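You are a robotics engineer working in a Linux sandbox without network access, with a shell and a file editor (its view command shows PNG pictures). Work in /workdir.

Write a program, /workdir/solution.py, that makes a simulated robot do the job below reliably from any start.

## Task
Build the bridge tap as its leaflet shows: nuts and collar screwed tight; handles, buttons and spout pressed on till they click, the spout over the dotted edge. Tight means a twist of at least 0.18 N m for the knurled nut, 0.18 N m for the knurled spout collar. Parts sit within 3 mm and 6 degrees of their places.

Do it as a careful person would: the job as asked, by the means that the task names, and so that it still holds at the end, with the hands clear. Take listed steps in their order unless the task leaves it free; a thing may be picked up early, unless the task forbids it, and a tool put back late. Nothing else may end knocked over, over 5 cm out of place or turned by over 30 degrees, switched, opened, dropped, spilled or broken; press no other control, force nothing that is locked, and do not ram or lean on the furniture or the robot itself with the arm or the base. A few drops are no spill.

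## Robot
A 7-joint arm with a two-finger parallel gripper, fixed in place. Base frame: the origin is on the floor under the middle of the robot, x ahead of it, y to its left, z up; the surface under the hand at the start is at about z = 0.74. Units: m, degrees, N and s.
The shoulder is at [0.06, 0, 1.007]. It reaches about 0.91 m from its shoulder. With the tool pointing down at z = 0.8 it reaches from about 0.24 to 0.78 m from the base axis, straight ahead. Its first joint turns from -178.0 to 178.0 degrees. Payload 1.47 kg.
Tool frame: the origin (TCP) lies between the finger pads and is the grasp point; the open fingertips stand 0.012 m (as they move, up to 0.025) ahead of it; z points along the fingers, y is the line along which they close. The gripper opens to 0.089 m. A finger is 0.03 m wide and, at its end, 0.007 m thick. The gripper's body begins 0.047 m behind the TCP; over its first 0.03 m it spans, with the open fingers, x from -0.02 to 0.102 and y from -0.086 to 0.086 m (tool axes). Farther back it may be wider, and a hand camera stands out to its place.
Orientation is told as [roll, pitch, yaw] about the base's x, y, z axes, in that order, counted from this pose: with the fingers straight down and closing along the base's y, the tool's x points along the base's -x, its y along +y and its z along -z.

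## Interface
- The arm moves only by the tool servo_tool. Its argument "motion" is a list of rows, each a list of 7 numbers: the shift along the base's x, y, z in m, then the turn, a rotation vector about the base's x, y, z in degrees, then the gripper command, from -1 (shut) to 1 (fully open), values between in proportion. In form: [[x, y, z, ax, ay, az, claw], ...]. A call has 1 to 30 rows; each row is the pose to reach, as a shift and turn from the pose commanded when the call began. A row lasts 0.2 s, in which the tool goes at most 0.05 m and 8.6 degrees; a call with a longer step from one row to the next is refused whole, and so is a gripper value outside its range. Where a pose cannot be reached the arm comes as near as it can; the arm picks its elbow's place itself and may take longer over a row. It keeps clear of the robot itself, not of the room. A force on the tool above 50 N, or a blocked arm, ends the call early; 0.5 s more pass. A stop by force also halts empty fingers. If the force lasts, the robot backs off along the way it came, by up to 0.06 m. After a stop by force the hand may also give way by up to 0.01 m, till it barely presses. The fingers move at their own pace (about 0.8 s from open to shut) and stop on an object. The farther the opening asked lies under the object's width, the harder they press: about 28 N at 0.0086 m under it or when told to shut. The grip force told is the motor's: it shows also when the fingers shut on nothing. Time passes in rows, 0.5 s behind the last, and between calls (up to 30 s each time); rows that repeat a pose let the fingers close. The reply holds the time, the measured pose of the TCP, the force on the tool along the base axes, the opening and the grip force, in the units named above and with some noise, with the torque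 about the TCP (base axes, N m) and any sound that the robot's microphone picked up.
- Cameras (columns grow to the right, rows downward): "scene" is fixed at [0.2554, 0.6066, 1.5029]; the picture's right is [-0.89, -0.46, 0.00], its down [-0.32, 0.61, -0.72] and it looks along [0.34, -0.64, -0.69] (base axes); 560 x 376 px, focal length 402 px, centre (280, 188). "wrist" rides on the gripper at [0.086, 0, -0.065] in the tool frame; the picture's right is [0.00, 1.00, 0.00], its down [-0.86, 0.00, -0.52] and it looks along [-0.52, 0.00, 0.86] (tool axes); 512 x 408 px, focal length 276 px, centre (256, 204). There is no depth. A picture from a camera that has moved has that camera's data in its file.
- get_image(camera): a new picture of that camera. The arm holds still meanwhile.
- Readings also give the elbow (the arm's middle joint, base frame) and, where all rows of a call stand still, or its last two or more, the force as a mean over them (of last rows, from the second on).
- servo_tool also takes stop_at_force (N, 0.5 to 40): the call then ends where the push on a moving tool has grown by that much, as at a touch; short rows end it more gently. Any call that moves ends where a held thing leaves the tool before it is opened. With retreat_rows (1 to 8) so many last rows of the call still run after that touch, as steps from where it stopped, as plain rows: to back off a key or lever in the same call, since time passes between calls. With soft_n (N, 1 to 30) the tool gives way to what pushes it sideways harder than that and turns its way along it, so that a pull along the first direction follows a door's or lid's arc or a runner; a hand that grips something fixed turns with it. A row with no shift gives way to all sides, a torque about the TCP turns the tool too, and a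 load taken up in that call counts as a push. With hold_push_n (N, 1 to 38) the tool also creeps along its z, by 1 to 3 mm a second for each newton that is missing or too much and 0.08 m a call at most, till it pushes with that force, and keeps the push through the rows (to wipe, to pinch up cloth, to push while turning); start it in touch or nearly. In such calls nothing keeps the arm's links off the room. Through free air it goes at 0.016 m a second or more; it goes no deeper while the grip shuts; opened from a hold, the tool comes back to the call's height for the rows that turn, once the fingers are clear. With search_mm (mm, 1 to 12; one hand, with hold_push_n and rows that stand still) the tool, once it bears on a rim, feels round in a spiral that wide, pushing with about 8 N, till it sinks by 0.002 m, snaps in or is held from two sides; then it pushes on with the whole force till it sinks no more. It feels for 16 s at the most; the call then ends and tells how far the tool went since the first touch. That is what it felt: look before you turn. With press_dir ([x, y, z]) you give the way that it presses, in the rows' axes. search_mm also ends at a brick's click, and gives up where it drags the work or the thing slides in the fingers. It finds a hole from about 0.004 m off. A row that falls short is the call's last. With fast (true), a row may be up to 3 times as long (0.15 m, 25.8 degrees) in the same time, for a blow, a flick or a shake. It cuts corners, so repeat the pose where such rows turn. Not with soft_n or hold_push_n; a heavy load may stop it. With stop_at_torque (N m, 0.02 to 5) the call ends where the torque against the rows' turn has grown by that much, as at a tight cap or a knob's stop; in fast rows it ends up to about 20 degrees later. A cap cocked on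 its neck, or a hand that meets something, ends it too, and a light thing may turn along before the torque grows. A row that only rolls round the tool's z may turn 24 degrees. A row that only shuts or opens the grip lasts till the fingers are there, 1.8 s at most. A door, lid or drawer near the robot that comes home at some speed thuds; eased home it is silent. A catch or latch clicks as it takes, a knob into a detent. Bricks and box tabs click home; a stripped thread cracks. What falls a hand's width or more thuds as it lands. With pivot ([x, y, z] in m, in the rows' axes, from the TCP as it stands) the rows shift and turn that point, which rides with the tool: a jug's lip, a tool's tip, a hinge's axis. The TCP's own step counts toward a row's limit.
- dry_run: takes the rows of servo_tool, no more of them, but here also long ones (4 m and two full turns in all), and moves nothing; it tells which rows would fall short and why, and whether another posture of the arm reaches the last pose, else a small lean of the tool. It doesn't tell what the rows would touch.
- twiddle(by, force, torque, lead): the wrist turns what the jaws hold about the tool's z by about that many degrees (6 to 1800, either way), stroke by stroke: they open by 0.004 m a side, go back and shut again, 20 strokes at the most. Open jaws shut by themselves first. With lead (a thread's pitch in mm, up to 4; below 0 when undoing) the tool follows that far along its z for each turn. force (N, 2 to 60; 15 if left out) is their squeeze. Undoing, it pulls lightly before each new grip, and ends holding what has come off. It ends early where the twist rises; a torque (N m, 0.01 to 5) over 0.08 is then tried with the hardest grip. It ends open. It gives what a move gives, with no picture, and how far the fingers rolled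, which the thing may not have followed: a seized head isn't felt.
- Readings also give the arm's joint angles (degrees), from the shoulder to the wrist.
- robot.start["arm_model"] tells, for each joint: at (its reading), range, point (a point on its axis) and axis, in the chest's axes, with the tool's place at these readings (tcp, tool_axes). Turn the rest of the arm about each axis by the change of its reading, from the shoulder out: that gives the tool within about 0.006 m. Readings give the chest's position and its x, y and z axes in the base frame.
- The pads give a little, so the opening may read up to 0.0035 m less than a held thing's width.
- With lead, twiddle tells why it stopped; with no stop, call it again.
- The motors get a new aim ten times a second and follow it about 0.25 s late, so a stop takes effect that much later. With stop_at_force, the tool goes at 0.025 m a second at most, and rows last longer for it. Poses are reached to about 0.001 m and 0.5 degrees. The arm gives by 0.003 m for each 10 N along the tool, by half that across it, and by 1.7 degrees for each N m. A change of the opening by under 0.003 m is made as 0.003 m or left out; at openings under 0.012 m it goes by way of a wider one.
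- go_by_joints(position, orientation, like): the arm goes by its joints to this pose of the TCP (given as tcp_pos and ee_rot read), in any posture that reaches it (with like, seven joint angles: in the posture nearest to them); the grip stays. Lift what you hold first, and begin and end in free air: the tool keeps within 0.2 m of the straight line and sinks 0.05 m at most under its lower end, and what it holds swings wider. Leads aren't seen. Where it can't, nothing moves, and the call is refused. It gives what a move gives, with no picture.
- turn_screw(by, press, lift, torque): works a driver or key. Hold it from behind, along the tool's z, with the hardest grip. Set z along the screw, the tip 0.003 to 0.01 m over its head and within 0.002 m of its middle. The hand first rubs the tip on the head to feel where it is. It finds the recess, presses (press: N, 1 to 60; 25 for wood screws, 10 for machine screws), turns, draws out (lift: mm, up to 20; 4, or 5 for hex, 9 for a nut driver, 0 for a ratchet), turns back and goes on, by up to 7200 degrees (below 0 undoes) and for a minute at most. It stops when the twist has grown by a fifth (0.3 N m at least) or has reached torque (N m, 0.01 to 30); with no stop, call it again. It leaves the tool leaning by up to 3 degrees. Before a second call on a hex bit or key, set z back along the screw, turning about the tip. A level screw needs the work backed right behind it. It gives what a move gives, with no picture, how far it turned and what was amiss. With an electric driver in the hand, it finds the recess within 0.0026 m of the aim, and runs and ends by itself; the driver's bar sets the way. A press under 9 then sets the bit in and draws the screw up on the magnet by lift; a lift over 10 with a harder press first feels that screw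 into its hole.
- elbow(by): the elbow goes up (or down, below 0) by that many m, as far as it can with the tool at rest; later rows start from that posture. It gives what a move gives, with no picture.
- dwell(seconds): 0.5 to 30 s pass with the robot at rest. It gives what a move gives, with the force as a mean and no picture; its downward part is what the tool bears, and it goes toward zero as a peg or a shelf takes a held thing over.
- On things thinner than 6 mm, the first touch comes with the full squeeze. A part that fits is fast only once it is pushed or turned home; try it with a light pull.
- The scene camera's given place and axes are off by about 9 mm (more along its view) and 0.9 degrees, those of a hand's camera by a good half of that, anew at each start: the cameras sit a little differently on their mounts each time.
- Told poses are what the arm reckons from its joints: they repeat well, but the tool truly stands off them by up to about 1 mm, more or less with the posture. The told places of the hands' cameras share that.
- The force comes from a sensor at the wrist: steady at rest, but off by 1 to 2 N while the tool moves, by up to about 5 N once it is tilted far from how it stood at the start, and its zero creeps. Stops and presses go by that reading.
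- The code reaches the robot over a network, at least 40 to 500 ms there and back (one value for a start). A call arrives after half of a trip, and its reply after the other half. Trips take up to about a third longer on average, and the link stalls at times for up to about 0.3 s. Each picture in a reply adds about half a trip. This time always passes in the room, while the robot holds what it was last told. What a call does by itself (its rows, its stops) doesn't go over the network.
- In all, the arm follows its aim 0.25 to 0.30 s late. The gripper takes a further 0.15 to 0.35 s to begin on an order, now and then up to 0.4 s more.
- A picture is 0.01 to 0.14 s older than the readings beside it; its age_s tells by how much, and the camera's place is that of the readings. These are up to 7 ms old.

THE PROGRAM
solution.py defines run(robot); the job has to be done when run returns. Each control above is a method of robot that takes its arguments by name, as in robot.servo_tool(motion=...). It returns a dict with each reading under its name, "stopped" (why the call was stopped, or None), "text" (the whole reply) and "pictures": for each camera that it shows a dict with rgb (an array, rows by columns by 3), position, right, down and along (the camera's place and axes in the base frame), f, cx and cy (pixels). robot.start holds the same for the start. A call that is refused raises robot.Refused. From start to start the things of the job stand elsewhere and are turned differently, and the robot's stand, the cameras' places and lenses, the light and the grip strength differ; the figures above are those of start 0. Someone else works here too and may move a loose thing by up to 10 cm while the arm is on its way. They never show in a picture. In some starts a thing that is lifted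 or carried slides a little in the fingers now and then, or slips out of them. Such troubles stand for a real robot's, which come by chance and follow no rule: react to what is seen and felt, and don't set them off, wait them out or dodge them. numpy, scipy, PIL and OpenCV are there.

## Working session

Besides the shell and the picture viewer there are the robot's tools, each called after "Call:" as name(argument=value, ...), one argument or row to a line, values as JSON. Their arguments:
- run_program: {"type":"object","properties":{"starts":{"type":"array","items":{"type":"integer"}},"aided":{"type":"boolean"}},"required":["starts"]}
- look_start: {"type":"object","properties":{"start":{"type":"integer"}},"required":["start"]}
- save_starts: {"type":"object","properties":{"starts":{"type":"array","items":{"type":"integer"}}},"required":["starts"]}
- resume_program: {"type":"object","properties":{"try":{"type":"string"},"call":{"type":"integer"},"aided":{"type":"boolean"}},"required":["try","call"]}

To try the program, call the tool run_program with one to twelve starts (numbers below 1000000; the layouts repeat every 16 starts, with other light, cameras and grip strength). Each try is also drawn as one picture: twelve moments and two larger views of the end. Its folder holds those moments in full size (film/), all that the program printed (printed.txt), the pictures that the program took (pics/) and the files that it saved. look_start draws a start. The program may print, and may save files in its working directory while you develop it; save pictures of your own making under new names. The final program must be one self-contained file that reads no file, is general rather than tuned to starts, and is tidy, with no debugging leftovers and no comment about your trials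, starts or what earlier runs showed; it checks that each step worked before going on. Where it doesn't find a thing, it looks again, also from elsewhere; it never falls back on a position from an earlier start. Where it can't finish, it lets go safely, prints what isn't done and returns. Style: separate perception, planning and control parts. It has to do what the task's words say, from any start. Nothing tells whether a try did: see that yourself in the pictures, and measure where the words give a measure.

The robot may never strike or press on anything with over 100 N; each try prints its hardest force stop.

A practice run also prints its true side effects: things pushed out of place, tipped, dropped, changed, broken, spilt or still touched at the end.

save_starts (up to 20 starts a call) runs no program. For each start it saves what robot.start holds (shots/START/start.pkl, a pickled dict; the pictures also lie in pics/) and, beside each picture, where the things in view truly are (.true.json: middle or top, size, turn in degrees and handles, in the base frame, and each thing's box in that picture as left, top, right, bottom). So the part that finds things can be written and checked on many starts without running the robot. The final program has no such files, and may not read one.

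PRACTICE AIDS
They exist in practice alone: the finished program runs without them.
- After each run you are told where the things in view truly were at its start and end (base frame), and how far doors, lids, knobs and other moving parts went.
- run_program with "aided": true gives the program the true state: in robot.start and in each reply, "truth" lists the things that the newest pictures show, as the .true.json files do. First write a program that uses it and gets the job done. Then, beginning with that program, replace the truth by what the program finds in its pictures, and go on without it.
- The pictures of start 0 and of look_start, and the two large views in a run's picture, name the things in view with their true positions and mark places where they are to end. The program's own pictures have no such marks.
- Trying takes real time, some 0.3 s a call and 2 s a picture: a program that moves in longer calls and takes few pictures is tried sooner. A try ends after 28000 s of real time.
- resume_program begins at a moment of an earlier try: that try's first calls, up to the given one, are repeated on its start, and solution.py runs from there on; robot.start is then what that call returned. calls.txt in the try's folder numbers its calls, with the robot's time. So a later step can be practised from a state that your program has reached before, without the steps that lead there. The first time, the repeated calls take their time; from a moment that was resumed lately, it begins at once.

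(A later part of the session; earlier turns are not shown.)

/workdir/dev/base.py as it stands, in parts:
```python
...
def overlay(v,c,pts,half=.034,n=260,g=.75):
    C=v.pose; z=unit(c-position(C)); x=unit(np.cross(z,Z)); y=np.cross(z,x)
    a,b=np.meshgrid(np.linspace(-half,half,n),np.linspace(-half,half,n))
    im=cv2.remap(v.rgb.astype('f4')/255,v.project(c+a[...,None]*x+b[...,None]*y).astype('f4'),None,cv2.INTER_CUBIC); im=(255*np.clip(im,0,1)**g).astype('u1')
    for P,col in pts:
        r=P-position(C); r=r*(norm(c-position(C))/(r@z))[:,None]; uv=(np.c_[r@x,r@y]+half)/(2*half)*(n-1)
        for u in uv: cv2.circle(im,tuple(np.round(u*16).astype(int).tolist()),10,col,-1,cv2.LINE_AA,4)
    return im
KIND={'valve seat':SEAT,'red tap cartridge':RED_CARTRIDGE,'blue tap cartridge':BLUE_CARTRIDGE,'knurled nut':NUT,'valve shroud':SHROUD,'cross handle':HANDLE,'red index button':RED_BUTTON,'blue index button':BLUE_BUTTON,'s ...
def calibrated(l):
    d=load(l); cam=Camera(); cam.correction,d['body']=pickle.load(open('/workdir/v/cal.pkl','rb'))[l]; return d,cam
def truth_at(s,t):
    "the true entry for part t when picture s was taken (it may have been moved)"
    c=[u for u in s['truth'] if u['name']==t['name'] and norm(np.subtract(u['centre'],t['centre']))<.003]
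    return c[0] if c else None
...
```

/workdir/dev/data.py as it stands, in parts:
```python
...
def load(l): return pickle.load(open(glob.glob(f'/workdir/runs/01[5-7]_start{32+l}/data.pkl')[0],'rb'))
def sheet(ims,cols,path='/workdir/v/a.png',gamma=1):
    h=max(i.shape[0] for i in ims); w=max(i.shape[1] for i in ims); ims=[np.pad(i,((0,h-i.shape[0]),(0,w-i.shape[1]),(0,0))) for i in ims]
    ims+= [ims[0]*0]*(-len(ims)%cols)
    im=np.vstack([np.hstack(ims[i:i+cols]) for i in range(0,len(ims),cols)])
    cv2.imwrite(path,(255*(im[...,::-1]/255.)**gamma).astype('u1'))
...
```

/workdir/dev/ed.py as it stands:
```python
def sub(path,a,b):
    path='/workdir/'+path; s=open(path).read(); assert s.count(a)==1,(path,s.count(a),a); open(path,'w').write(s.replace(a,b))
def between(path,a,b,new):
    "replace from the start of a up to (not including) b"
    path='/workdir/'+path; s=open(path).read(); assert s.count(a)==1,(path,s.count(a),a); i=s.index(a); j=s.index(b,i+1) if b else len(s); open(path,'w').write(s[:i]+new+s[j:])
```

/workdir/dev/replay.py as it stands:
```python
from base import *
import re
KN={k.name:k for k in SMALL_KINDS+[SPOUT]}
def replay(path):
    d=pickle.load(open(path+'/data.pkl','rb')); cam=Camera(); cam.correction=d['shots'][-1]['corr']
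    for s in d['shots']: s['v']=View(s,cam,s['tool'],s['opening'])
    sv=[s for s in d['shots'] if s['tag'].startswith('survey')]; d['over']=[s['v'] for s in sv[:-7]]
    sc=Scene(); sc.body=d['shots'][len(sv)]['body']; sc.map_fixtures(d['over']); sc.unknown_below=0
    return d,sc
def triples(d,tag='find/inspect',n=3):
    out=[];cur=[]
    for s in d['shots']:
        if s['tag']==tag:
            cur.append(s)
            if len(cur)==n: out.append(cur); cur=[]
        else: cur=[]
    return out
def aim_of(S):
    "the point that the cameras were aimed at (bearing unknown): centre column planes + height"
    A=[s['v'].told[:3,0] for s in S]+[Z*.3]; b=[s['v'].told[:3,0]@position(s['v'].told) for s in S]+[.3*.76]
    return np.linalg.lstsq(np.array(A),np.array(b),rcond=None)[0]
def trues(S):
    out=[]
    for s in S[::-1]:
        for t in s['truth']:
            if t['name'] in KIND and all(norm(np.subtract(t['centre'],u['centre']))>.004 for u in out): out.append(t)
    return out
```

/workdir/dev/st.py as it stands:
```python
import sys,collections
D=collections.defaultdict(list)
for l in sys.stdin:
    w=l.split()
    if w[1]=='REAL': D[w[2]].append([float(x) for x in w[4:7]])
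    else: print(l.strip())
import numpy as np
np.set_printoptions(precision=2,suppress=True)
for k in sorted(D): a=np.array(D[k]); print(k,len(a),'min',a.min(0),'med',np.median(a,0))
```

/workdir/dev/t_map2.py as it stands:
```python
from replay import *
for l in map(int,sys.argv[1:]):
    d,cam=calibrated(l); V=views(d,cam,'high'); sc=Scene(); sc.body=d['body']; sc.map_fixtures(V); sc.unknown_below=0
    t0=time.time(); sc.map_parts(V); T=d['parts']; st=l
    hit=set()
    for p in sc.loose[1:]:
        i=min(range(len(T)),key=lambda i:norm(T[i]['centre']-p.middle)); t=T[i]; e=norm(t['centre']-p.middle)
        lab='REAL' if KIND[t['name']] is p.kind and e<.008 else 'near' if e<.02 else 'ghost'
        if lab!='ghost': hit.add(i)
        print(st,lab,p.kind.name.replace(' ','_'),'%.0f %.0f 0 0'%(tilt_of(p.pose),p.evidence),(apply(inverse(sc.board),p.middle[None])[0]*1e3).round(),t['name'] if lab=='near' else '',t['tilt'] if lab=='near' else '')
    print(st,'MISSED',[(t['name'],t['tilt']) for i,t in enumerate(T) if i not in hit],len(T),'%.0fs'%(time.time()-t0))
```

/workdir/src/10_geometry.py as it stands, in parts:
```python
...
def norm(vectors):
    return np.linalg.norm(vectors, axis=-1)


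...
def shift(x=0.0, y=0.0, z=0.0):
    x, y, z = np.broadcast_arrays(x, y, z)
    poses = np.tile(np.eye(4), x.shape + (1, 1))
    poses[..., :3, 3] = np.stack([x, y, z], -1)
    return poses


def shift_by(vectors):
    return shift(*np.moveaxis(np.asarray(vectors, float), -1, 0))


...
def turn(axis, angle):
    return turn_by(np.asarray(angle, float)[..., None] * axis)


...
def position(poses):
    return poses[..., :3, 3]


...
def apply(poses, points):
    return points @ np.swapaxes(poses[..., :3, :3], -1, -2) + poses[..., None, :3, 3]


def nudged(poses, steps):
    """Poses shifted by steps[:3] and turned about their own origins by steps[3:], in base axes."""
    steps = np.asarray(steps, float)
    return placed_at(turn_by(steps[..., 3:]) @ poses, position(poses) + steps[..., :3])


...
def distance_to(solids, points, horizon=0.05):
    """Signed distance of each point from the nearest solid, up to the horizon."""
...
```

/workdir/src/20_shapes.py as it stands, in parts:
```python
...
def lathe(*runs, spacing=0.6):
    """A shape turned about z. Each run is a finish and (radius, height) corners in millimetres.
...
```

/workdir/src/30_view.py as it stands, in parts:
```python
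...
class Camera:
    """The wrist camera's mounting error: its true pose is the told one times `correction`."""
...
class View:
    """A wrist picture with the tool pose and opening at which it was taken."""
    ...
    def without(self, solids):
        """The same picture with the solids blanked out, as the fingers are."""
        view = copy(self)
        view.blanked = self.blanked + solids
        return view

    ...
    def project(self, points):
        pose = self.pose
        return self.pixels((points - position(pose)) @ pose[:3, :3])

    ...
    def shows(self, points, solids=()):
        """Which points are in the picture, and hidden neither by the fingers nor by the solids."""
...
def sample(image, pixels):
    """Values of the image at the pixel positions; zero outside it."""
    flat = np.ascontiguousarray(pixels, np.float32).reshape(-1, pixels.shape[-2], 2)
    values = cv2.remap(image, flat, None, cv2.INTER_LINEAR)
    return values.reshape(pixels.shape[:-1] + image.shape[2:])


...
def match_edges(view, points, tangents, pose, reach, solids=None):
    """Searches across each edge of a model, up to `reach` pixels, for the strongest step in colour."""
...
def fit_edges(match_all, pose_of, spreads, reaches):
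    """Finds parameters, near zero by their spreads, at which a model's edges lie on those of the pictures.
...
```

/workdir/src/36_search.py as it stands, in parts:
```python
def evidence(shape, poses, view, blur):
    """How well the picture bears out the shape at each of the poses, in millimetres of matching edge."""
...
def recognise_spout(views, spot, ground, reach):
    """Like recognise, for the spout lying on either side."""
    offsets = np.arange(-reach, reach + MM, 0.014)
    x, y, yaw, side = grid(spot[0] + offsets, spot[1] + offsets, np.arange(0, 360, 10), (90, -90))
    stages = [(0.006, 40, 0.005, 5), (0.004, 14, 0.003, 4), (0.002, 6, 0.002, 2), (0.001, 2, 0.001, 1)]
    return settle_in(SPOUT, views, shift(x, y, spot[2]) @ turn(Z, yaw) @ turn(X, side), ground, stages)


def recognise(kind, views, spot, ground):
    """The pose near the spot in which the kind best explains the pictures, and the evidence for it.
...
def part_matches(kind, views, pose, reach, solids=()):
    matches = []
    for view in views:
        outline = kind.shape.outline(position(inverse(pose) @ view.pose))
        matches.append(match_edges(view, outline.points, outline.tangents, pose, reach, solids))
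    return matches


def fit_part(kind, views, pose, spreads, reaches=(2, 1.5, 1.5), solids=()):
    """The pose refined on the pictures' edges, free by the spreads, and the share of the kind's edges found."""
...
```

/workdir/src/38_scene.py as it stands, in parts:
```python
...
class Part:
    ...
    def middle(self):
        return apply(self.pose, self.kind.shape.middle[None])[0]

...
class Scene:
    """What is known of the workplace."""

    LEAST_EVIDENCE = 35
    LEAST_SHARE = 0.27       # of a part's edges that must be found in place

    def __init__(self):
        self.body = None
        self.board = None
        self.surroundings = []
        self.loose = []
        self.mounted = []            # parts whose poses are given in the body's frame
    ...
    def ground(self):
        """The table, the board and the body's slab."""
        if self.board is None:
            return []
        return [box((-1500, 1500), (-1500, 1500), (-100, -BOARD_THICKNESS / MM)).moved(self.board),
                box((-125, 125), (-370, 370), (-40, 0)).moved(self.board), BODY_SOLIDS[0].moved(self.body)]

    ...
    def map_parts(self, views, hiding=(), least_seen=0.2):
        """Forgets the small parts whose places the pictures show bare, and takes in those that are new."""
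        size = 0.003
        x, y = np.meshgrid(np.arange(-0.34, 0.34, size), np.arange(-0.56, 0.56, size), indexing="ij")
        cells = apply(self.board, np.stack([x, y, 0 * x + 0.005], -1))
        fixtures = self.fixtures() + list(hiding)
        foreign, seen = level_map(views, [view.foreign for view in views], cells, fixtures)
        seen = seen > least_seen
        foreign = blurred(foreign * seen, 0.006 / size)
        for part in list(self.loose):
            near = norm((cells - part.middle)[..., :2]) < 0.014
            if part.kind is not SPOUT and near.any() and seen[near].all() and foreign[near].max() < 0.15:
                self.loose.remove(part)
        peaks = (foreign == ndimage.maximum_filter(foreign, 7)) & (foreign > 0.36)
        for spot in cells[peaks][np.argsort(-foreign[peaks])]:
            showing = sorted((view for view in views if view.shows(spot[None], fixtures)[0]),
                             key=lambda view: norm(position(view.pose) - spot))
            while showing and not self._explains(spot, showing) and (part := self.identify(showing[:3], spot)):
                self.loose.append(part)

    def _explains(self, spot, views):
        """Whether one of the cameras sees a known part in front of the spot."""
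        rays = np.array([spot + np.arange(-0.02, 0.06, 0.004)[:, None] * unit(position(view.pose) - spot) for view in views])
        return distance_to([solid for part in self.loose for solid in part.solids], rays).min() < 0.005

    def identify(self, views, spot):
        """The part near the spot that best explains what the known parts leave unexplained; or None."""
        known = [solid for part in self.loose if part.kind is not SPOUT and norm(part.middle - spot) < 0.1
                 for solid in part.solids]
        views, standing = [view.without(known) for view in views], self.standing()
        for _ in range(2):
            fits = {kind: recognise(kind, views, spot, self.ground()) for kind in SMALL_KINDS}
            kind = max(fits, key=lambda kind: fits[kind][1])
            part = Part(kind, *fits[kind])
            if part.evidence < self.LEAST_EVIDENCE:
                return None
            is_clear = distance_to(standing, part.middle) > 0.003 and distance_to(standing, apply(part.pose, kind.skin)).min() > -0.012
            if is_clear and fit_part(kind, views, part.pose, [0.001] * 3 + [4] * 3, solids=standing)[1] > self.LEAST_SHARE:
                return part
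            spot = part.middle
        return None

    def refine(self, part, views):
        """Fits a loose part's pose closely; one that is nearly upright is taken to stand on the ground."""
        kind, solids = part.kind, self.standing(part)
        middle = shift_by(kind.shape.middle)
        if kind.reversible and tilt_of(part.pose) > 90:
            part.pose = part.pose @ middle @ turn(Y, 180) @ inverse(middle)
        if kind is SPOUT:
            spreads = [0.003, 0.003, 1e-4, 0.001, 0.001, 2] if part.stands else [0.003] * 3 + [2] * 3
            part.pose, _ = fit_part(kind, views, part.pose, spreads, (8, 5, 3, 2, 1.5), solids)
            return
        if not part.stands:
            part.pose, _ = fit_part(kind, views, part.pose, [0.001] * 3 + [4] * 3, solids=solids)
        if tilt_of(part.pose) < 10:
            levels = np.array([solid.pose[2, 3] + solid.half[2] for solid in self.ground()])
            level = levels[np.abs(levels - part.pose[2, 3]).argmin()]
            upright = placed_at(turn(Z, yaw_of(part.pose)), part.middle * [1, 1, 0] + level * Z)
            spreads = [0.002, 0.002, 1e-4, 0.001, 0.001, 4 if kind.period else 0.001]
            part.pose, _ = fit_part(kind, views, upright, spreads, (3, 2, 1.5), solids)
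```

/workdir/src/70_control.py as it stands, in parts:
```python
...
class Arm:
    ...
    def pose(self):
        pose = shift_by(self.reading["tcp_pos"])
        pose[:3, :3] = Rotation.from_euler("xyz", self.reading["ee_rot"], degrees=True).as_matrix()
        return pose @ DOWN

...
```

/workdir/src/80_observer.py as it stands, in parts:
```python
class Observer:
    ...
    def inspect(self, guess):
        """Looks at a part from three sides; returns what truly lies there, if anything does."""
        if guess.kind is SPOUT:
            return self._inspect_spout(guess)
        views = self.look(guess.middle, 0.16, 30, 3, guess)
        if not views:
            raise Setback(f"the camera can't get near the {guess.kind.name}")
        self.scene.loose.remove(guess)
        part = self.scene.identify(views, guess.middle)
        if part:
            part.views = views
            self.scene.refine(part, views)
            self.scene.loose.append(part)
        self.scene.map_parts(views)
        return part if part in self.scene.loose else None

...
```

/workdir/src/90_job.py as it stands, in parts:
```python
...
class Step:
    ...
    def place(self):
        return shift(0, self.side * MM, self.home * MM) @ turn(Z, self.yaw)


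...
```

View /workdir/v/a.png

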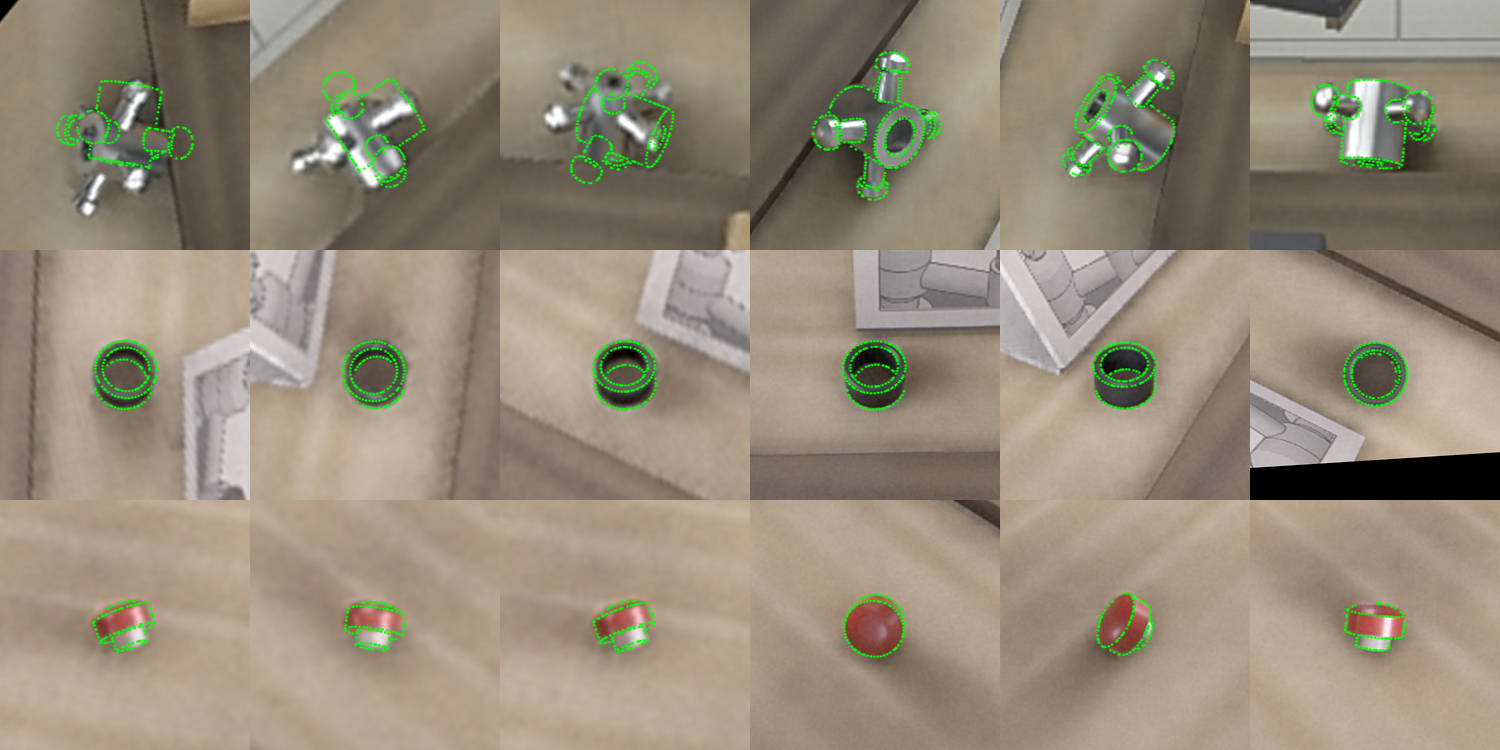

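```bash
cd /workdir/dev; python3 - <<'E'
from ed import *
between('src/38_scene.py','    def identify','    def refine','''    def identify(self, views, spot):
        """The part near the spot that best explains what the known parts leave unexplained; or None.

        From close by, enough of its edges must be found in place. From afar, a doubtful part is returned as well.
        """
        known = [solid for part in self.loose if part.kind is not SPOUT and norm(part.middle - spot) < 0.1
                 for solid in part.solids]
        views, standing = [view.without(known) for view in views], self.standing()
        is_far, found = norm(position(views[0].pose) - spot) > 0.3, {}
        for _ in range(2):
            parts = [Part(kind, *recognise(kind, views, spot, self.ground())) for kind in SMALL_KINDS]
            for part in sorted(parts, key=lambda part: -part.evidence)[:3]:
                sunk = -distance_to(standing, apply(part.pose, part.kind.skin)).min()
                if part.evidence > self.LEAST_EVIDENCE and sunk < 0.012 and distance_to(standing, part.middle) > 0.003:
                    found[part] = fit_part(part.kind, views, part.pose, [0.001] * 3 + [4] * 3, solids=standing)[1]
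            best = max(found, key=lambda part: part.evidence * found[part], default=None)
            if best is None or found[best] > self.LEAST_SHARE:
                return best
            spot = best.middle
        return replace(best, evidence=0.0) if is_far else None

''')
sub('src/38_scene.py','LEAST_EVIDENCE = 35','LEAST_EVIDENCE = 30')
sub('src/38_scene.py','''            while showing and not self._explains(spot, showing) and (part := self.identify(showing[:3], spot)):
                self.loose.append(part)
''','''            for _ in range(2):
                part = showing and not self._explains(spot, showing) and self.identify(showing[:3], spot)
                if not part:
                    break
                self.loose.append(part)
''')
E
export OMP_NUM_THREADS=1; (python3 t_map2.py 0 1 2 3 4 5 6 7 > /tmp/a.txt & python3 t_map2.py 8 9 10 11 12 13 14 15 > /tmp/b.txt; wait); cat /tmp/a.txt /tmp/b.txt | python3 st.py | grep -v "MISSED \[\]"
```

```text
0 ghost valve_shroud 103 101 0 0 [ 267. -288.    9.]
1 ghost blue_cartridge 144 0 0 0 [ 305. -324.   13.]
1 ghost spout_collar 102 0 0 0 [ 316. -292.    9.]
2 ghost valve_shroud 18 93 0 0 [ 303. -259.    6.]
2 ghost spout_collar 52 65 0 0 [ 280. -298.    7.]
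4 ghost spout_collar 98 0 0 0 [ 304. -298.    5.]
6 near spout_collar 2 132 0 0 [150. -59.  -2.] valve shroud 0
6 ghost valve_shroud 13 99 0 0 [ 298. -261.    5.]
9 near spout_collar 15 148 0 0 [ 108. -100.   13.] valve shroud 0
9 MISSED [('red index button', 50)] 14 29s
14 ghost valve_shroud 22 106 0 0 [ 288. -280.    6.]
14 ghost valve_shroud 22 0 0 0 [ 260. -319.    8.]
15 near spout_collar 9 147 0 0 [101. -43.  12.] valve shroud 0
blue_button 16 min [55.  0.  0.] med [77.  0.  0.]
blue_cartridge 16 min [58.  0.  0.] med [99.5  0.   0. ]
cross_handle 32 min [52.  0.  0.] med [87.  0.  0.]
knurled_nut 32 min [118.   0.   0.] med [202.   0.   0.]
red_button 15 min [75.  0.  0.] med [87.  0.  0.]
red_cartridge 16 min [108.   0.   0.] med [123.   0.   0.]
spout_bush 16 min [59.  0.  0.] med [72.5  0.   0. ]
spout_collar 16 min [94.  0.  0.] med [201.5   0.    0. ]
valve_seat 32 min [93.  0.  0.] med [118.5   0.    0. ]
valve_shroud 29 min [95.  0.  0.] med [148.   0.   0.]
```

```bash
cd /workdir/dev; cat > t_x.py <<'E'
from replay import *
ims=[]
for st in (67,73,72,75,76,77,79):
    d,sc=replay(f'runs/021_start{st}'); sp=sc.loose[0]; first=True
    for i,s in enumerate(d['shots']):
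        if s['tag'].endswith('_inspect_spout') and 'confirm' in d['shots'][i+1]['tag']:
            W=[x['v'] for x in d['shots'][i-2:i+1]]; t=[t for t in s['truth'] if 'swan' in t['name']][0]
            if t['tilt']>20: sp.pose,_=recognise_spout(W,np.array(t['centre']),sc.ground(),.05)
            sc.refine(sp,W); v=d['shots'][i+1]['v']; sol=sc.standing(sp)
            m=part_matches(SPOUT,[v],sp.pose,3,sol)[0]
            print(st,t['tilt'],len(m.points),'share',fit_part(SPOUT,W,sp.pose,[1e-4]*6,[1.5],sol)[1].round(2),[fit_part(SPOUT,[v],shift_by(o)@sp.pose,[.001]*3+[.5]*3,(4,2,1.5),sol)[1].round(2) for o in([0,0,0],[.03,0,0],[0,.03,0],[.05,.05,0])],[evidence(SPOUT.shape,sp.pose[None],x,.001)[0].round() for x in W+[v]])
            if first or t['tilt']>20: im=v.rgb.copy(); [cv2.circle(im,tuple(p.round().astype(int).tolist()),1,(0,255,0),-1) for p in v.project(apply(sp.pose,m.points))]; ims.append(im[::1,::1])
            elif st in(67,73): break
            first=False
sheet([cv2.resize(i,None,fx=.7,fy=.7) for i in ims[:8]],4)
E
OMP_NUM_THREADS=1 python3 t_x.py
```

```text
67 0 349 share 0.5 [np.float32(0.49), np.float32(0.14), np.float32(0.13), np.float32(0.08)] [np.float64(298.0), np.float64(137.0), np.float64(256.0), np.float64(-36.0)]
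67 0 356 share 0.52 [np.float32(0.52), np.float32(0.21), np.float32(0.1), np.float32(0.11)] [np.float64(264.0), np.float64(138.0), np.float64(241.0), np.float64(43.0)]
73 0 328 share 0.45 [np.float32(0.38), np.float32(0.25), np.float32(0.05), np.float32(0.1)] [np.float64(242.0), np.float64(308.0), np.float64(141.0), np.float64(-10.0)]
73 0 325 share 0.42 [np.float32(0.41), np.float32(0.23), np.float32(0.07), np.float32(0.14)] [np.float64(301.0), np.float64(153.0), np.float64(231.0), np.float64(1.0)]
72 0 471 share 0.58 [np.float32(0.48), np.float32(0.17), np.float32(0.11), np.float32(0.14)] [np.float64(129.0), np.float64(173.0), np.float64(248.0), np.float64(155.0)]
72 91 455 share 0.49 [np.float32(0.35), np.float32(0.17), np.float32(0.03), np.float32(0.03)] [np.float64(672.0), np.float64(629.0), np.float64(425.0), np.float64(392.0)]
75 0 336 share 0.54 [np.float32(0.49), np.float32(0.24), np.float32(0.05), np.float32(0.1)] [np.float64(180.0), np.float64(197.0), np.float64(281.0), np.float64(129.0)]
76 0 322 share 0.57 [np.float32(0.57), np.float32(0.19), np.float32(0.12), np.float32(0.16)] [np.float64(149.0), np.float64(240.0), np.float64(279.0), np.float64(64.0)]
76 0 393 share 0.56 [np.float32(0.59), np.float32(0.18), np.float32(0.11), np.float32(0.15)] [np.float64(150.0), np.float64(233.0), np.float64(321.0), np.float64(136.0)]
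76 91 466 share 0.57 [np.float32(0.51), np.float32(0.03), np.float32(0.21), np.float32(0.0)] [np.float64(665.0), np.float64(538.0), np.float64(469.0), np.float64(447.0)]
77 0 371 share 0.57 [np.float32(0.57), np.float32(0.25), np.float32(0.12), np.float32(0.08)] [np.float64(124.0), np.float64(230.0), np.float64(298.0), np.float64(95.0)]
79 0 445 share 0.45 [np.float32(0.41), np.float32(0.13), np.float32(0.08), np.float32(0.09)] [np.float64(174.0), np.float64(274.0), np.float64(297.0), np.float64(210.0)]
```

View /workdir/v/a.png

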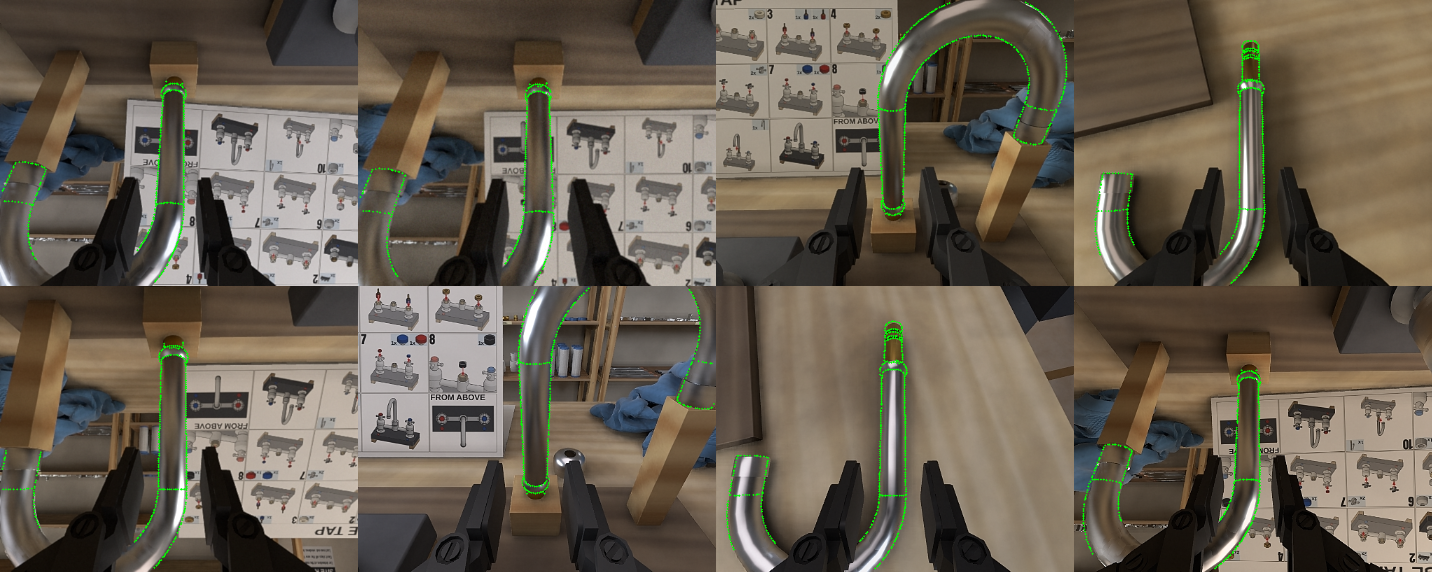

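```bash
cd /workdir/dev; cat > t_x.py <<'E'
from replay import *
ims=[]
for st in (67,75):
    d,sc=replay(f'runs/021_start{st}')
    for i,S in enumerate(triples(d,'verify',2)):
        step=LEAFLET[S[0]['step']]
        if S[0]['step'] in ((0,1,2,4,6,8,10,12) if st==67 else (0,1,3,5,12,13,14,9)):
            for s in S: ims.append(overlay(s['v'],apply(s['body']@step.place,step.kind.shape.middle[None])[0],[],.13 if step.kind is SPOUT else .04,190))
    print([ (t['name'],t['centre'],t['tilt']) for t in d['shots'][-1]['truth'] if 'seat' in t['name']])
sheet(ims,8)
E
OMP_NUM_THREADS=1 python3 t_x.py; grep -h -B1 "mounted: cross\|mounted: spout (" runs/021_*/log.txt | grep verify | awk '{print $NF}' | tr '\n' ' '; grep -h "screw(" runs/021_*/log.txt | sed 's/.*-> //' | awk '{print $1}' | tr '\n' ' '; echo; grep -h "press_on_top" runs/021_*/log.txt | sed 's/.*press_on_top(//' | awk '{print $2,$NF}' | sort | tr '\n' ';'; cat runs/021_start67/printed.txt | cut -c1-600
```

```text
[('valve seat', [0.64, 0.04, 0.839], 0), ('valve seat', [0.64, -0.141, 0.839], 0)]
[('valve seat', [0.69, -0.01, 0.839], 180), ('valve seat', [0.69, -0.19, 0.839], 0)]
91.0 180.0 90.0 -89.0 -136.0 134.0 -179.0 -90.0 -90.0 0.0 1.0 -89.0 1.0 -90.0 90.0 -91.0 -89.0 90.0 -90.0 -90.0 -179.0 180.0 3.2500 3.2500 3.2500 3.5833 3.2500 3.2500 3.2500 3.2500 3.2500 3.2500 3.7000 3.2500 3.2500 3.2500 3.2500 2.8889 3.2500 3.2500 2.8722 3.3861 3.2500 3.2500 3.2500 3.2500 
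bush -0.0001;bush 0.0001;bush 0.0001;bush 0.0001;bush 0.0001;bush 0.0003;bush 0.0003;bush 0.0005;bush 0.0008;cartridge -0.0000;cartridge -0.0001;cartridge -0.0001;cartridge -0.0001;cartridge -0.0001;cartridge -0.0002;cartridge -0.0003;cartridge -0.0003;cartridge -0.0004;cartridge -0.0004;cartridge -0.0005;cartridge -0.0005;cartridge -0.0006;cartridge -0.0006;cartridge 0.0001;cartridge 0.0001;cartridge 0.0001;cartridge 0.0002;cartridge 0.0004;cartridge 0.0005;cartridge 41.];mounted 14 retries 7 ['stopped, as too many tries went wrong; not done: spout (middle)'] 
```

View /workdir/v/a.png

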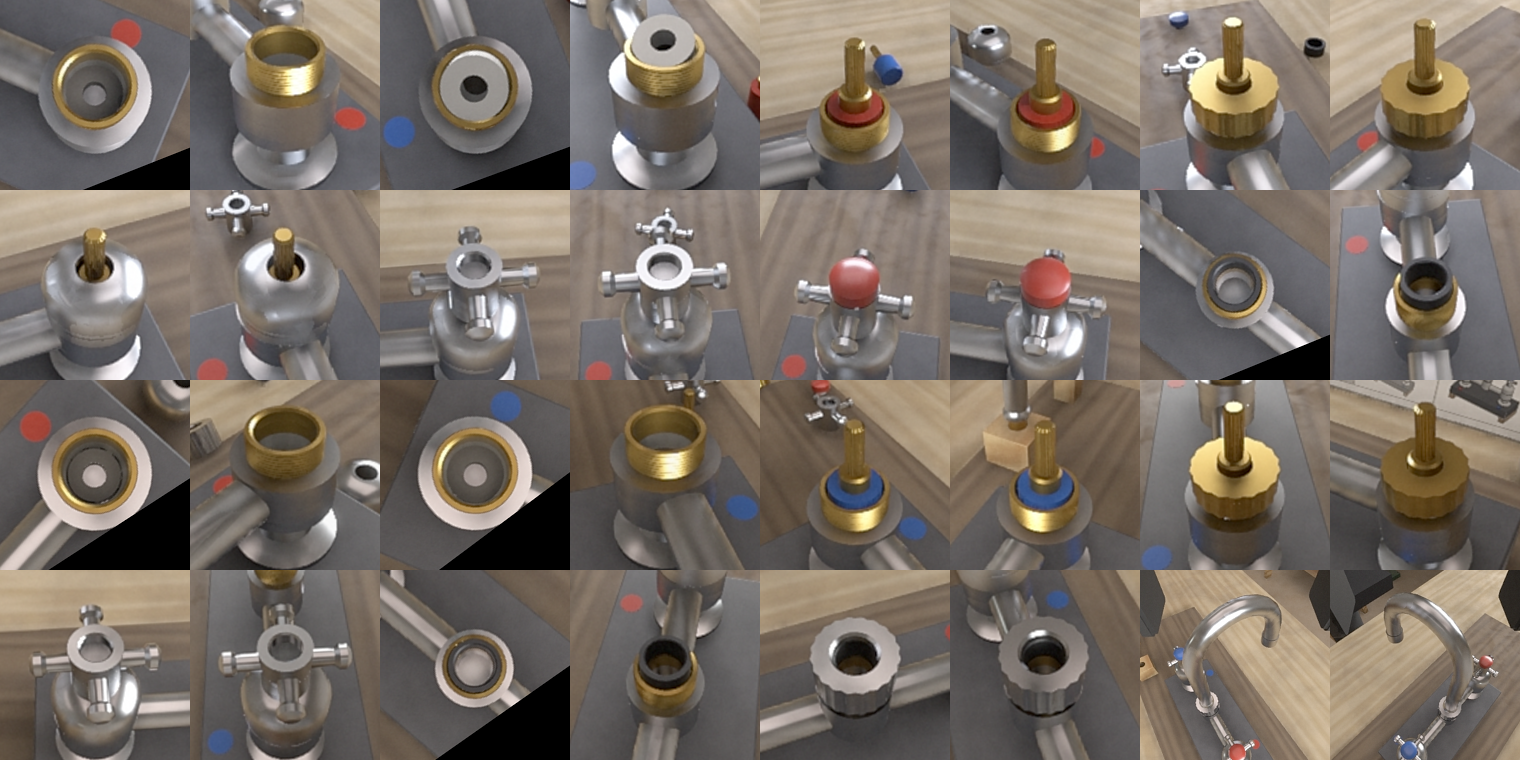

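```bash
cd /workdir/dev; cat > t_x.py <<'E'
from replay import *
ims=[]
for st,name in ((75,'valve seat'),(73,'spout bush'),(72,'spout bush')):
    d=pickle.load(open(f'runs/021_start{st}/data.pkl','rb')); cam=Camera(); cam.correction=d['shots'][-1]['corr']
    for s in d['shots']: s['v']=View(s,cam,s['tool'],s['opening'])
    T=[t for t in trues(d['shots'][:9]) if t['name']==name]
    for t in T:
        c=np.array(t['centre']); S=[s for s in d['shots'] if truth_at(s,t) and not s['held'] and s['v'].shows(c[None])[0]]
        S.sort(key=lambda s:norm(position(s['v'].pose)-c)); print(st,t)
        ims+=[overlay(s['v'],c,[],.02,300,1) for s in S[:4]]
sheet(ims,4)
E
OMP_NUM_THREADS=1 python3 t_x.py
```

```text
75 {'name': 'valve seat', 'centre': [0.545, 0.087, 0.745], 'size': [0.024, 0.024, 0.01], 'yaw': -157.0, 'tilt': 180, 'foot_top_z': [0.74, 0.75]}
75 {'name': 'valve seat', 'centre': [0.639, -0.256, 0.757], 'size': [0.024, 0.024, 0.01], 'yaw': 175.0, 'tilt': 0, 'foot_top_z': [0.752, 0.762]}
73 {'name': 'spout bush', 'centre': [0.797, 0.121, 0.746], 'size': [0.022, 0.022, 0.012], 'yaw': -130.0, 'tilt': 180, 'foot_top_z': [0.74, 0.752]}
72 {'name': 'spout bush', 'centre': [0.735, 0.113, 0.758], 'size': [0.022, 0.022, 0.012], 'yaw': -43.0, 'tilt': 0, 'foot_top_z': [0.752, 0.764]}
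```

View /workdir/v/a.png

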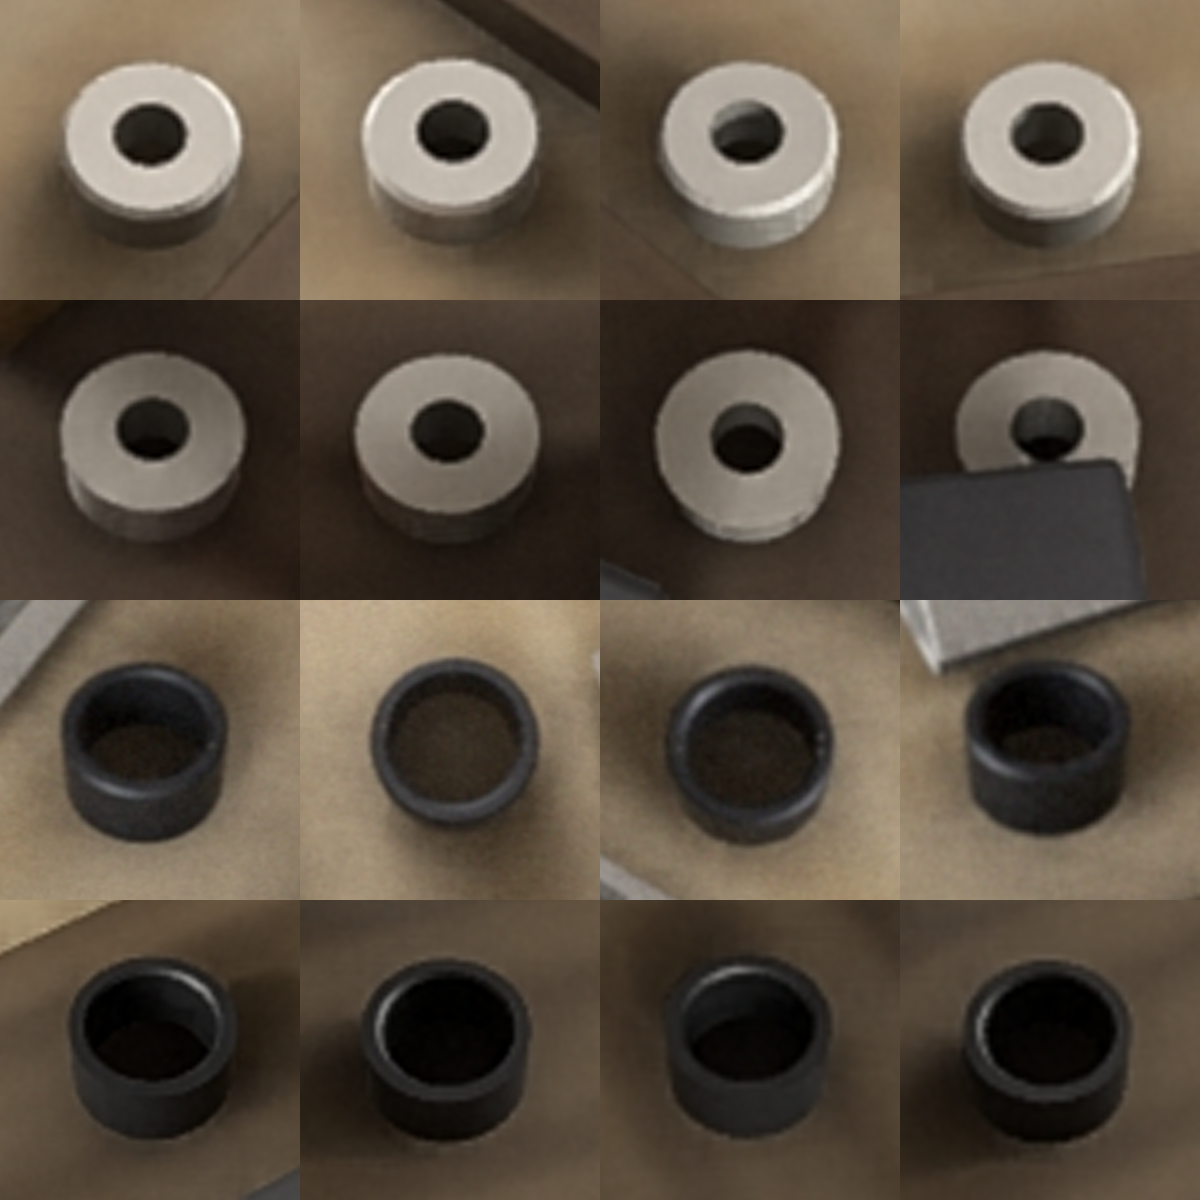

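```bash
cd /workdir/dev; for s in 73 72 75 76 77 79; do echo == $s; grep -A7 "hover_over(spout bush" runs/021_start$s/log.txt | cut -c1-120 | head -7; done; ls ../shots/0 ../shots/0/pics; ls ../v
```

```text
== 73
#989 1964s hover_over(spout bush (middle)) -> [640.2   0.5 903.2] t180 y75 
#996 1979s feel_down(0.0088, 0.0015) -> True tcp [640.7   0.4 904.8] w21.1 F[0. 1. 1.]
#1004 1994s press(30, 0.9002) ->  tcp [640.7   0.1 901. ] w21.1 F[1. 0. 1.]
#1011 2010s feel_down(0.0270) -> True tcp [640.8  -0.2 907.4] w0.0 F[0. 0. 1.]
#1019 2026s press(40, 0.9043) ->  tcp [640.8  -0.3 907.4] w0.0 F[-0.  0.  1.]
#1020 2028s press_on_top(spout bush (middle)) -> 0.0001 
    verify  TRUE  d[ 0.8 -0.5 -0.3] tilt 180 yaw 60.0
== 72
#947 1622s hover_over(spout bush (middle)) -> [639.8  -0.3 903.1] t180 y-30 
#955 1636s feel_down(0.0095, 0.0015) -> True tcp [640.6  -0.2 906.7] w21.6 F[-0.  0.  0.]
#964 1650s press(30, 0.9001) ->  tcp [640.1  -0.8 900.9] w21.6 F[ 0. -0.  0.]
#971 1663s feel_down(0.0270) -> True tcp [639.8  -0.2 908.3] w0.0 F[-0.  0.  1.]
#979 1676s press(40, 0.9040) ->  tcp [639.7  -0.1 907.3] w0.0 F[0. 0. 1.]
#980 1678s press_on_top(spout bush (middle)) -> 0.0003 
    verify  TRUE  d[0.2 0.3 0. ] tilt 0 yaw -53.0
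== 75
#1005 1980s hover_over(spout bush (middle)) -> [ 690.1 -100.6  902.9] t180 y75 
#1013 1996s feel_down(0.0089, 0.0015) -> True tcp [ 690.2 -100.9  906.5] w22.0 F[ 1. -0.  0.]
#1020 2010s press(30, 0.8999) ->  tcp [ 690.1 -100.9  901.6] w22.0 F[-1. -1.  1.]
#1027 2025s feel_down(0.0270) -> True tcp [ 690.3 -100.5  907.4] w0.0 F[0. 0. 1.]
#1035 2041s press(40, 0.9043) ->  tcp [ 690.3 -100.5  907.4] w0.0 F[1. 0. 1.]
#1036 2043s press_on_top(spout bush (middle)) -> 0.0001 
    verify  TRUE  d[-0.1  0.6 -0.2] tilt 0 yaw 103.0
== 76
#1376 2955s hover_over(spout bush (middle)) -> [640.9 -49.9 903.4] t180 y-90 
#1384 2973s feel_down(0.0094, 0.0015) -> True tcp [640.8 -49.3 907.5] w22.0 F[-1.  0.  0.]
#1392 2989s press(30, 0.9004) ->  tcp [640.3 -49.3 901.7] w22.0 F[-0. -0.  1.]
#1399 3005s feel_down(0.0270) -> True tcp [641.1 -49.4 908.1] w0.0 F[-1.  0.  1.]
#1407 3022s press(40, 0.9050) ->  tcp [641.  -49.9 907.9] w0.0 F[-0.  0.  2.]
#1408 3024s press_on_top(spout bush (middle)) -> -0.0001 
    verify  TRUE  d[-0.9 -1.1 -0.9] tilt 0 yaw 85.0
== 77
#942 1654s hover_over(spout bush (middle)) -> [ 640.  -149.8  903.1] t180 y-15 
#950 1667s feel_down(0.0088, 0.0015) -> True tcp [ 639.6 -149.8  906.7] w22.0 F[1. 0. 0.]
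#958 1680s press(30, 0.9001) ->  tcp [ 639.5 -149.9  900.7] w22.0 F[1. 0. 1.]
#965 1693s feel_down(0.0270) -> True tcp [ 640.8 -150.1  907.4] w0.0 F[0. 0. 1.]
#973 1707s press(40, 0.9037) ->  tcp [ 641.  -149.9  906.8] w0.0 F[0. 0. 1.]
#974 1709s press_on_top(spout bush (middle)) -> 0.0001 
    verify  TRUE  d[-0.  -0.2  0.4] tilt 0 yaw -71.0
== 79
#1080 1882s hover_over(spout bush (middle)) -> [640.   51.1 901.4] t180 y-75 
#1088 1896s feel_down(0.0093, 0.0015) -> True tcp [640.3  51.6 905.4] w21.6 F[-2. -1. -0.]
#1096 1910s press(30, 0.8984) ->  tcp [640.4  51.6 900.9] w21.6 F[-1. -1.  0.]
#1102 1922s feel_down(0.0270) -> True tcp [640.2  51.4 907. ] w0.0 F[-2. -1.  0.]
#1110 1936s press(40, 0.9031) ->  tcp [640.3  51.4 906.9] w0.0 F[-2. -1.  1.]
#1111 1937s press_on_top(spout bush (middle)) -> 0.0008 
    verify  TRUE  d[ 0.  -0.1  0.9] tilt 0 yaw -152.0
../shots/0:
pics
start.pkl

../shots/0/pics:
000_scene.json
000_scene.png
000_scene.true.json
000_wrist.json
000_wrist.png
000_wrist.true.json
a.png
b.png
cal.pkl
o1.txt
o2.txt
parts0.pkl
parts1.pkl
parts10.pkl
parts11.pkl
parts12.pkl
parts13.pkl
parts14.pkl
parts15.pkl
parts2.pkl
parts3.pkl
parts4.pkl
parts5.pkl
parts6.pkl
parts7.pkl
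parts8.pkl
parts9.pkl
rec0.pkl
rec3.pkl
rec8.pkl
x.npy
```

```bash
cd /workdir/dev; cat > t_ring.py <<'E'
from replay import *
out=[]
def keep(s): return {k:s[k] for k in('rgb','position','right','down','along','f','cx','cy','tool','opening')}
for l in range(16):
    d,cam=calibrated(l)
    for i,t in enumerate(d['parts']):
        S=[s for s in d['shots'] if s['tag'].startswith(f'close {i} ') and truth_at(s,t)]
        if KIND[t['name']].reversible and len(S)>=3 and t['tilt']%180==0: out.append(('L%d'%l,t,[keep(s) for s in S[:3]],cam.correction,d['body']))
for f in sorted(glob.glob('runs/02*/data.pkl')):
    d=pickle.load(open(f,'rb')); cam=Camera(); cam.correction=d['shots'][-1]['corr']
    for s in d['shots']: s['v']=View(s,cam,s['tool'],s['opening'])
    for S in triples(d):
        c=aim_of(S); t=min(trues(S),key=lambda t:norm(t['centre']-c),default=None)
        if t and KIND[t['name']].reversible and norm(t['centre']-c)<.02 and t['tilt']%180==0 and all(truth_at(s,t) for s in S): out.append((f[5:16],t,[keep(s) for s in S],cam.correction,S[0]['body']))
pickle.dump(out,open('../v/rings.pkl','wb')); print(len(out),[(o[0],o[1]['name']) for o in out if o[1]['tilt']])
E
OMP_NUM_THREADS=1 python3 t_ring.py
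cat > t_x.py <<'E'
from replay import *
R=pickle.load(open('../v/rings.pkl','rb'))
# unrolled polar pictures of the top face, from the three views
ims=[]
for name in('valve seat','spout bush'):
  sel=[r for r in R if r[1]['name']==name and r[1]['tilt']]+[r for r in R if r[1]['name']==name and not r[1]['tilt']][::5][:4]
  for tag,t,S,corr,B in sel:
    cam=Camera(); cam.correction=corr; W=[View(s,cam,s['tool'],s['opening']) for s in S]; k=KIND[name]
    P=shift(*t['centre'][:2],B[2,3]-(.012 if t['foot_top_z'][0]<.745 else 0)); P,sh=fit_part(k,W,P,[.002,.002,1e-4,.001,.001,.001],(3,2,1.5))
    row=[]
    for v in W:
        e=position(v.pose)-position(P); r,a=np.meshgrid(np.linspace(3,15,96)*MM,np.arctan2(e[1],e[0])+np.linspace(-np.pi,np.pi,240),indexing='ij')
        im=sample(v.rgb.astype('f4')/255,v.project(position(P)+np.stack([r*np.cos(a),r*np.sin(a),0*r+k.height],-1)))
        im=(np.clip(im,0,1)**(.5 if k is BUSH else 1)*255).astype('u1'); im[int((k.bands[0].radius-3)*8),::8]=(0,255,0); im[:,-3:]=255; im[-2:]=255*(t['tilt']>0); row.append(im)
    ims.append(np.hstack(row)); print(tag,name,t['tilt'],round(sh,2))
sheet([ims[i+6*j] for i in range(6) for j in(0,1) if i+6*j<len(ims)],2)
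E
OMP_NUM_THREADS=1 python3 t_x.py
```

```text
70 [('L9', 'spout bush'), ('L11', 'valve seat'), ('021_start73', 'spout bush'), ('021_start73', 'spout bush'), ('021_start75', 'valve seat')]
L11 valve seat 180 0.58
021_start75 valve seat 180 0.47
L0 valve seat 0 0.81
L5 valve seat 0 0.76
L9 valve seat 0 0.79
L13 valve seat 0 0.76
L9 spout bush 180 0.64
021_start73 spout bush 180 0.48
021_start73 spout bush 180 0.52
L0 spout bush 0 0.65
L8 spout bush 0 0.65
020_start50 spout bush 0 0.8
021_start67 spout bush 0 0.7
```

View /workdir/v/a.png

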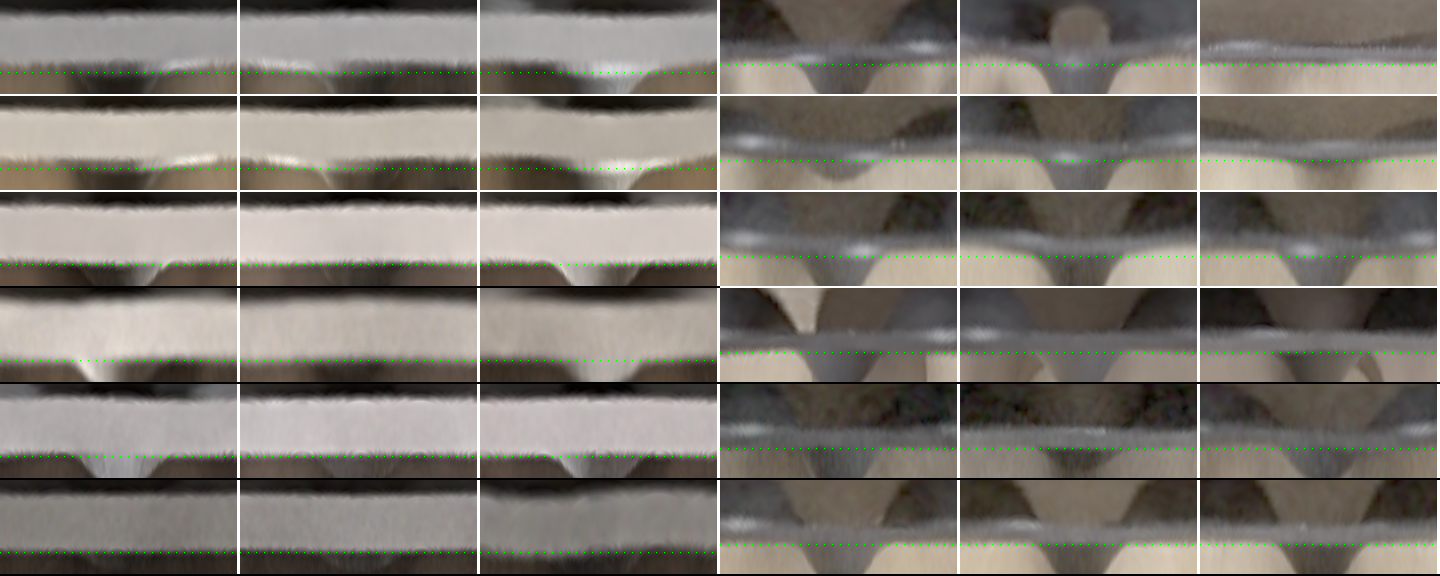

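```bash
cd /workdir/dev; cat > t_x.py <<'E'
from replay import *
R=pickle.load(open('../v/rings.pkl','rb'))
def rim_shortfall(kind,views,pose):
    radial=turn(Z,np.arange(0,360,5))[:,:3,0]; radius=kind.bands[0].radius*MM
    def pose_of(v): return nudged(pose,[v[0],v[1],0,0,0,0])@np.diag([1-v[2]/radius]*2+[1,1])
    return fit_edges(lambda trial,reach:[match_edges(view,radius*radial+kind.height*Z,np.cross(Z,radial),trial,reach,()) for view in views],pose_of,[.002]*3,(2,2,1.5,1.5))[0][2]
S2=lathe((WHITE,(4.4,0),(11,0),(12,1),(12,10),(4.4,10)),(HIDDEN,(4.4,10),(4.4,0)))
res={}
for tag,t,S,corr,B in R:
    cam=Camera(); cam.correction=corr; W=[View(s,cam,s['tool'],s['opening']) for s in S]; k=KIND[t['name']]
    P=shift(*t['centre'][:2],B[2,3]-(.012 if t['foot_top_z'][0]<.745 else 0)); P,sh=fit_part(k,W,P,[.002,.002,1e-4,.001,.001,.001],(3,2,1.5))
    res.setdefault((t['name'],t['tilt']),[]).append(round(rim_shortfall(k,W,P)/MM,2))
for k in sorted(res): print(k,np.sort(res[k]))
E
OMP_NUM_THREADS=1 python3 t_x.py
```

```text
('spout bush', 0) [-0.04 -0.02 -0.02 -0.02 -0.01 -0.01 -0.   -0.    0.01  0.02  0.02  0.05  0.05  0.06  0.06  0.07  0.08  0.08  0.08  0.09  0.13  0.13]
('spout bush', 180) [-0.07  0.11  0.5 ]
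('valve seat', 0) [-0.33 -0.25 -0.22 -0.21 -0.18 -0.14 -0.13 -0.12 -0.11 -0.08 -0.08 -0.08 -0.07 -0.07 -0.06 -0.06 -0.05 -0.05 -0.04 -0.04 -0.04 -0.04 -0.03 -0.02 -0.02 -0.01  0.01  0.01
  0.01  0.02  0.03  0.03  0.03  0.04  0.04  0.04  0.05  0.05  0.06  0.08  0.1   0.11  0.12]
('valve seat', 180) [-0.24 -0.12]
```

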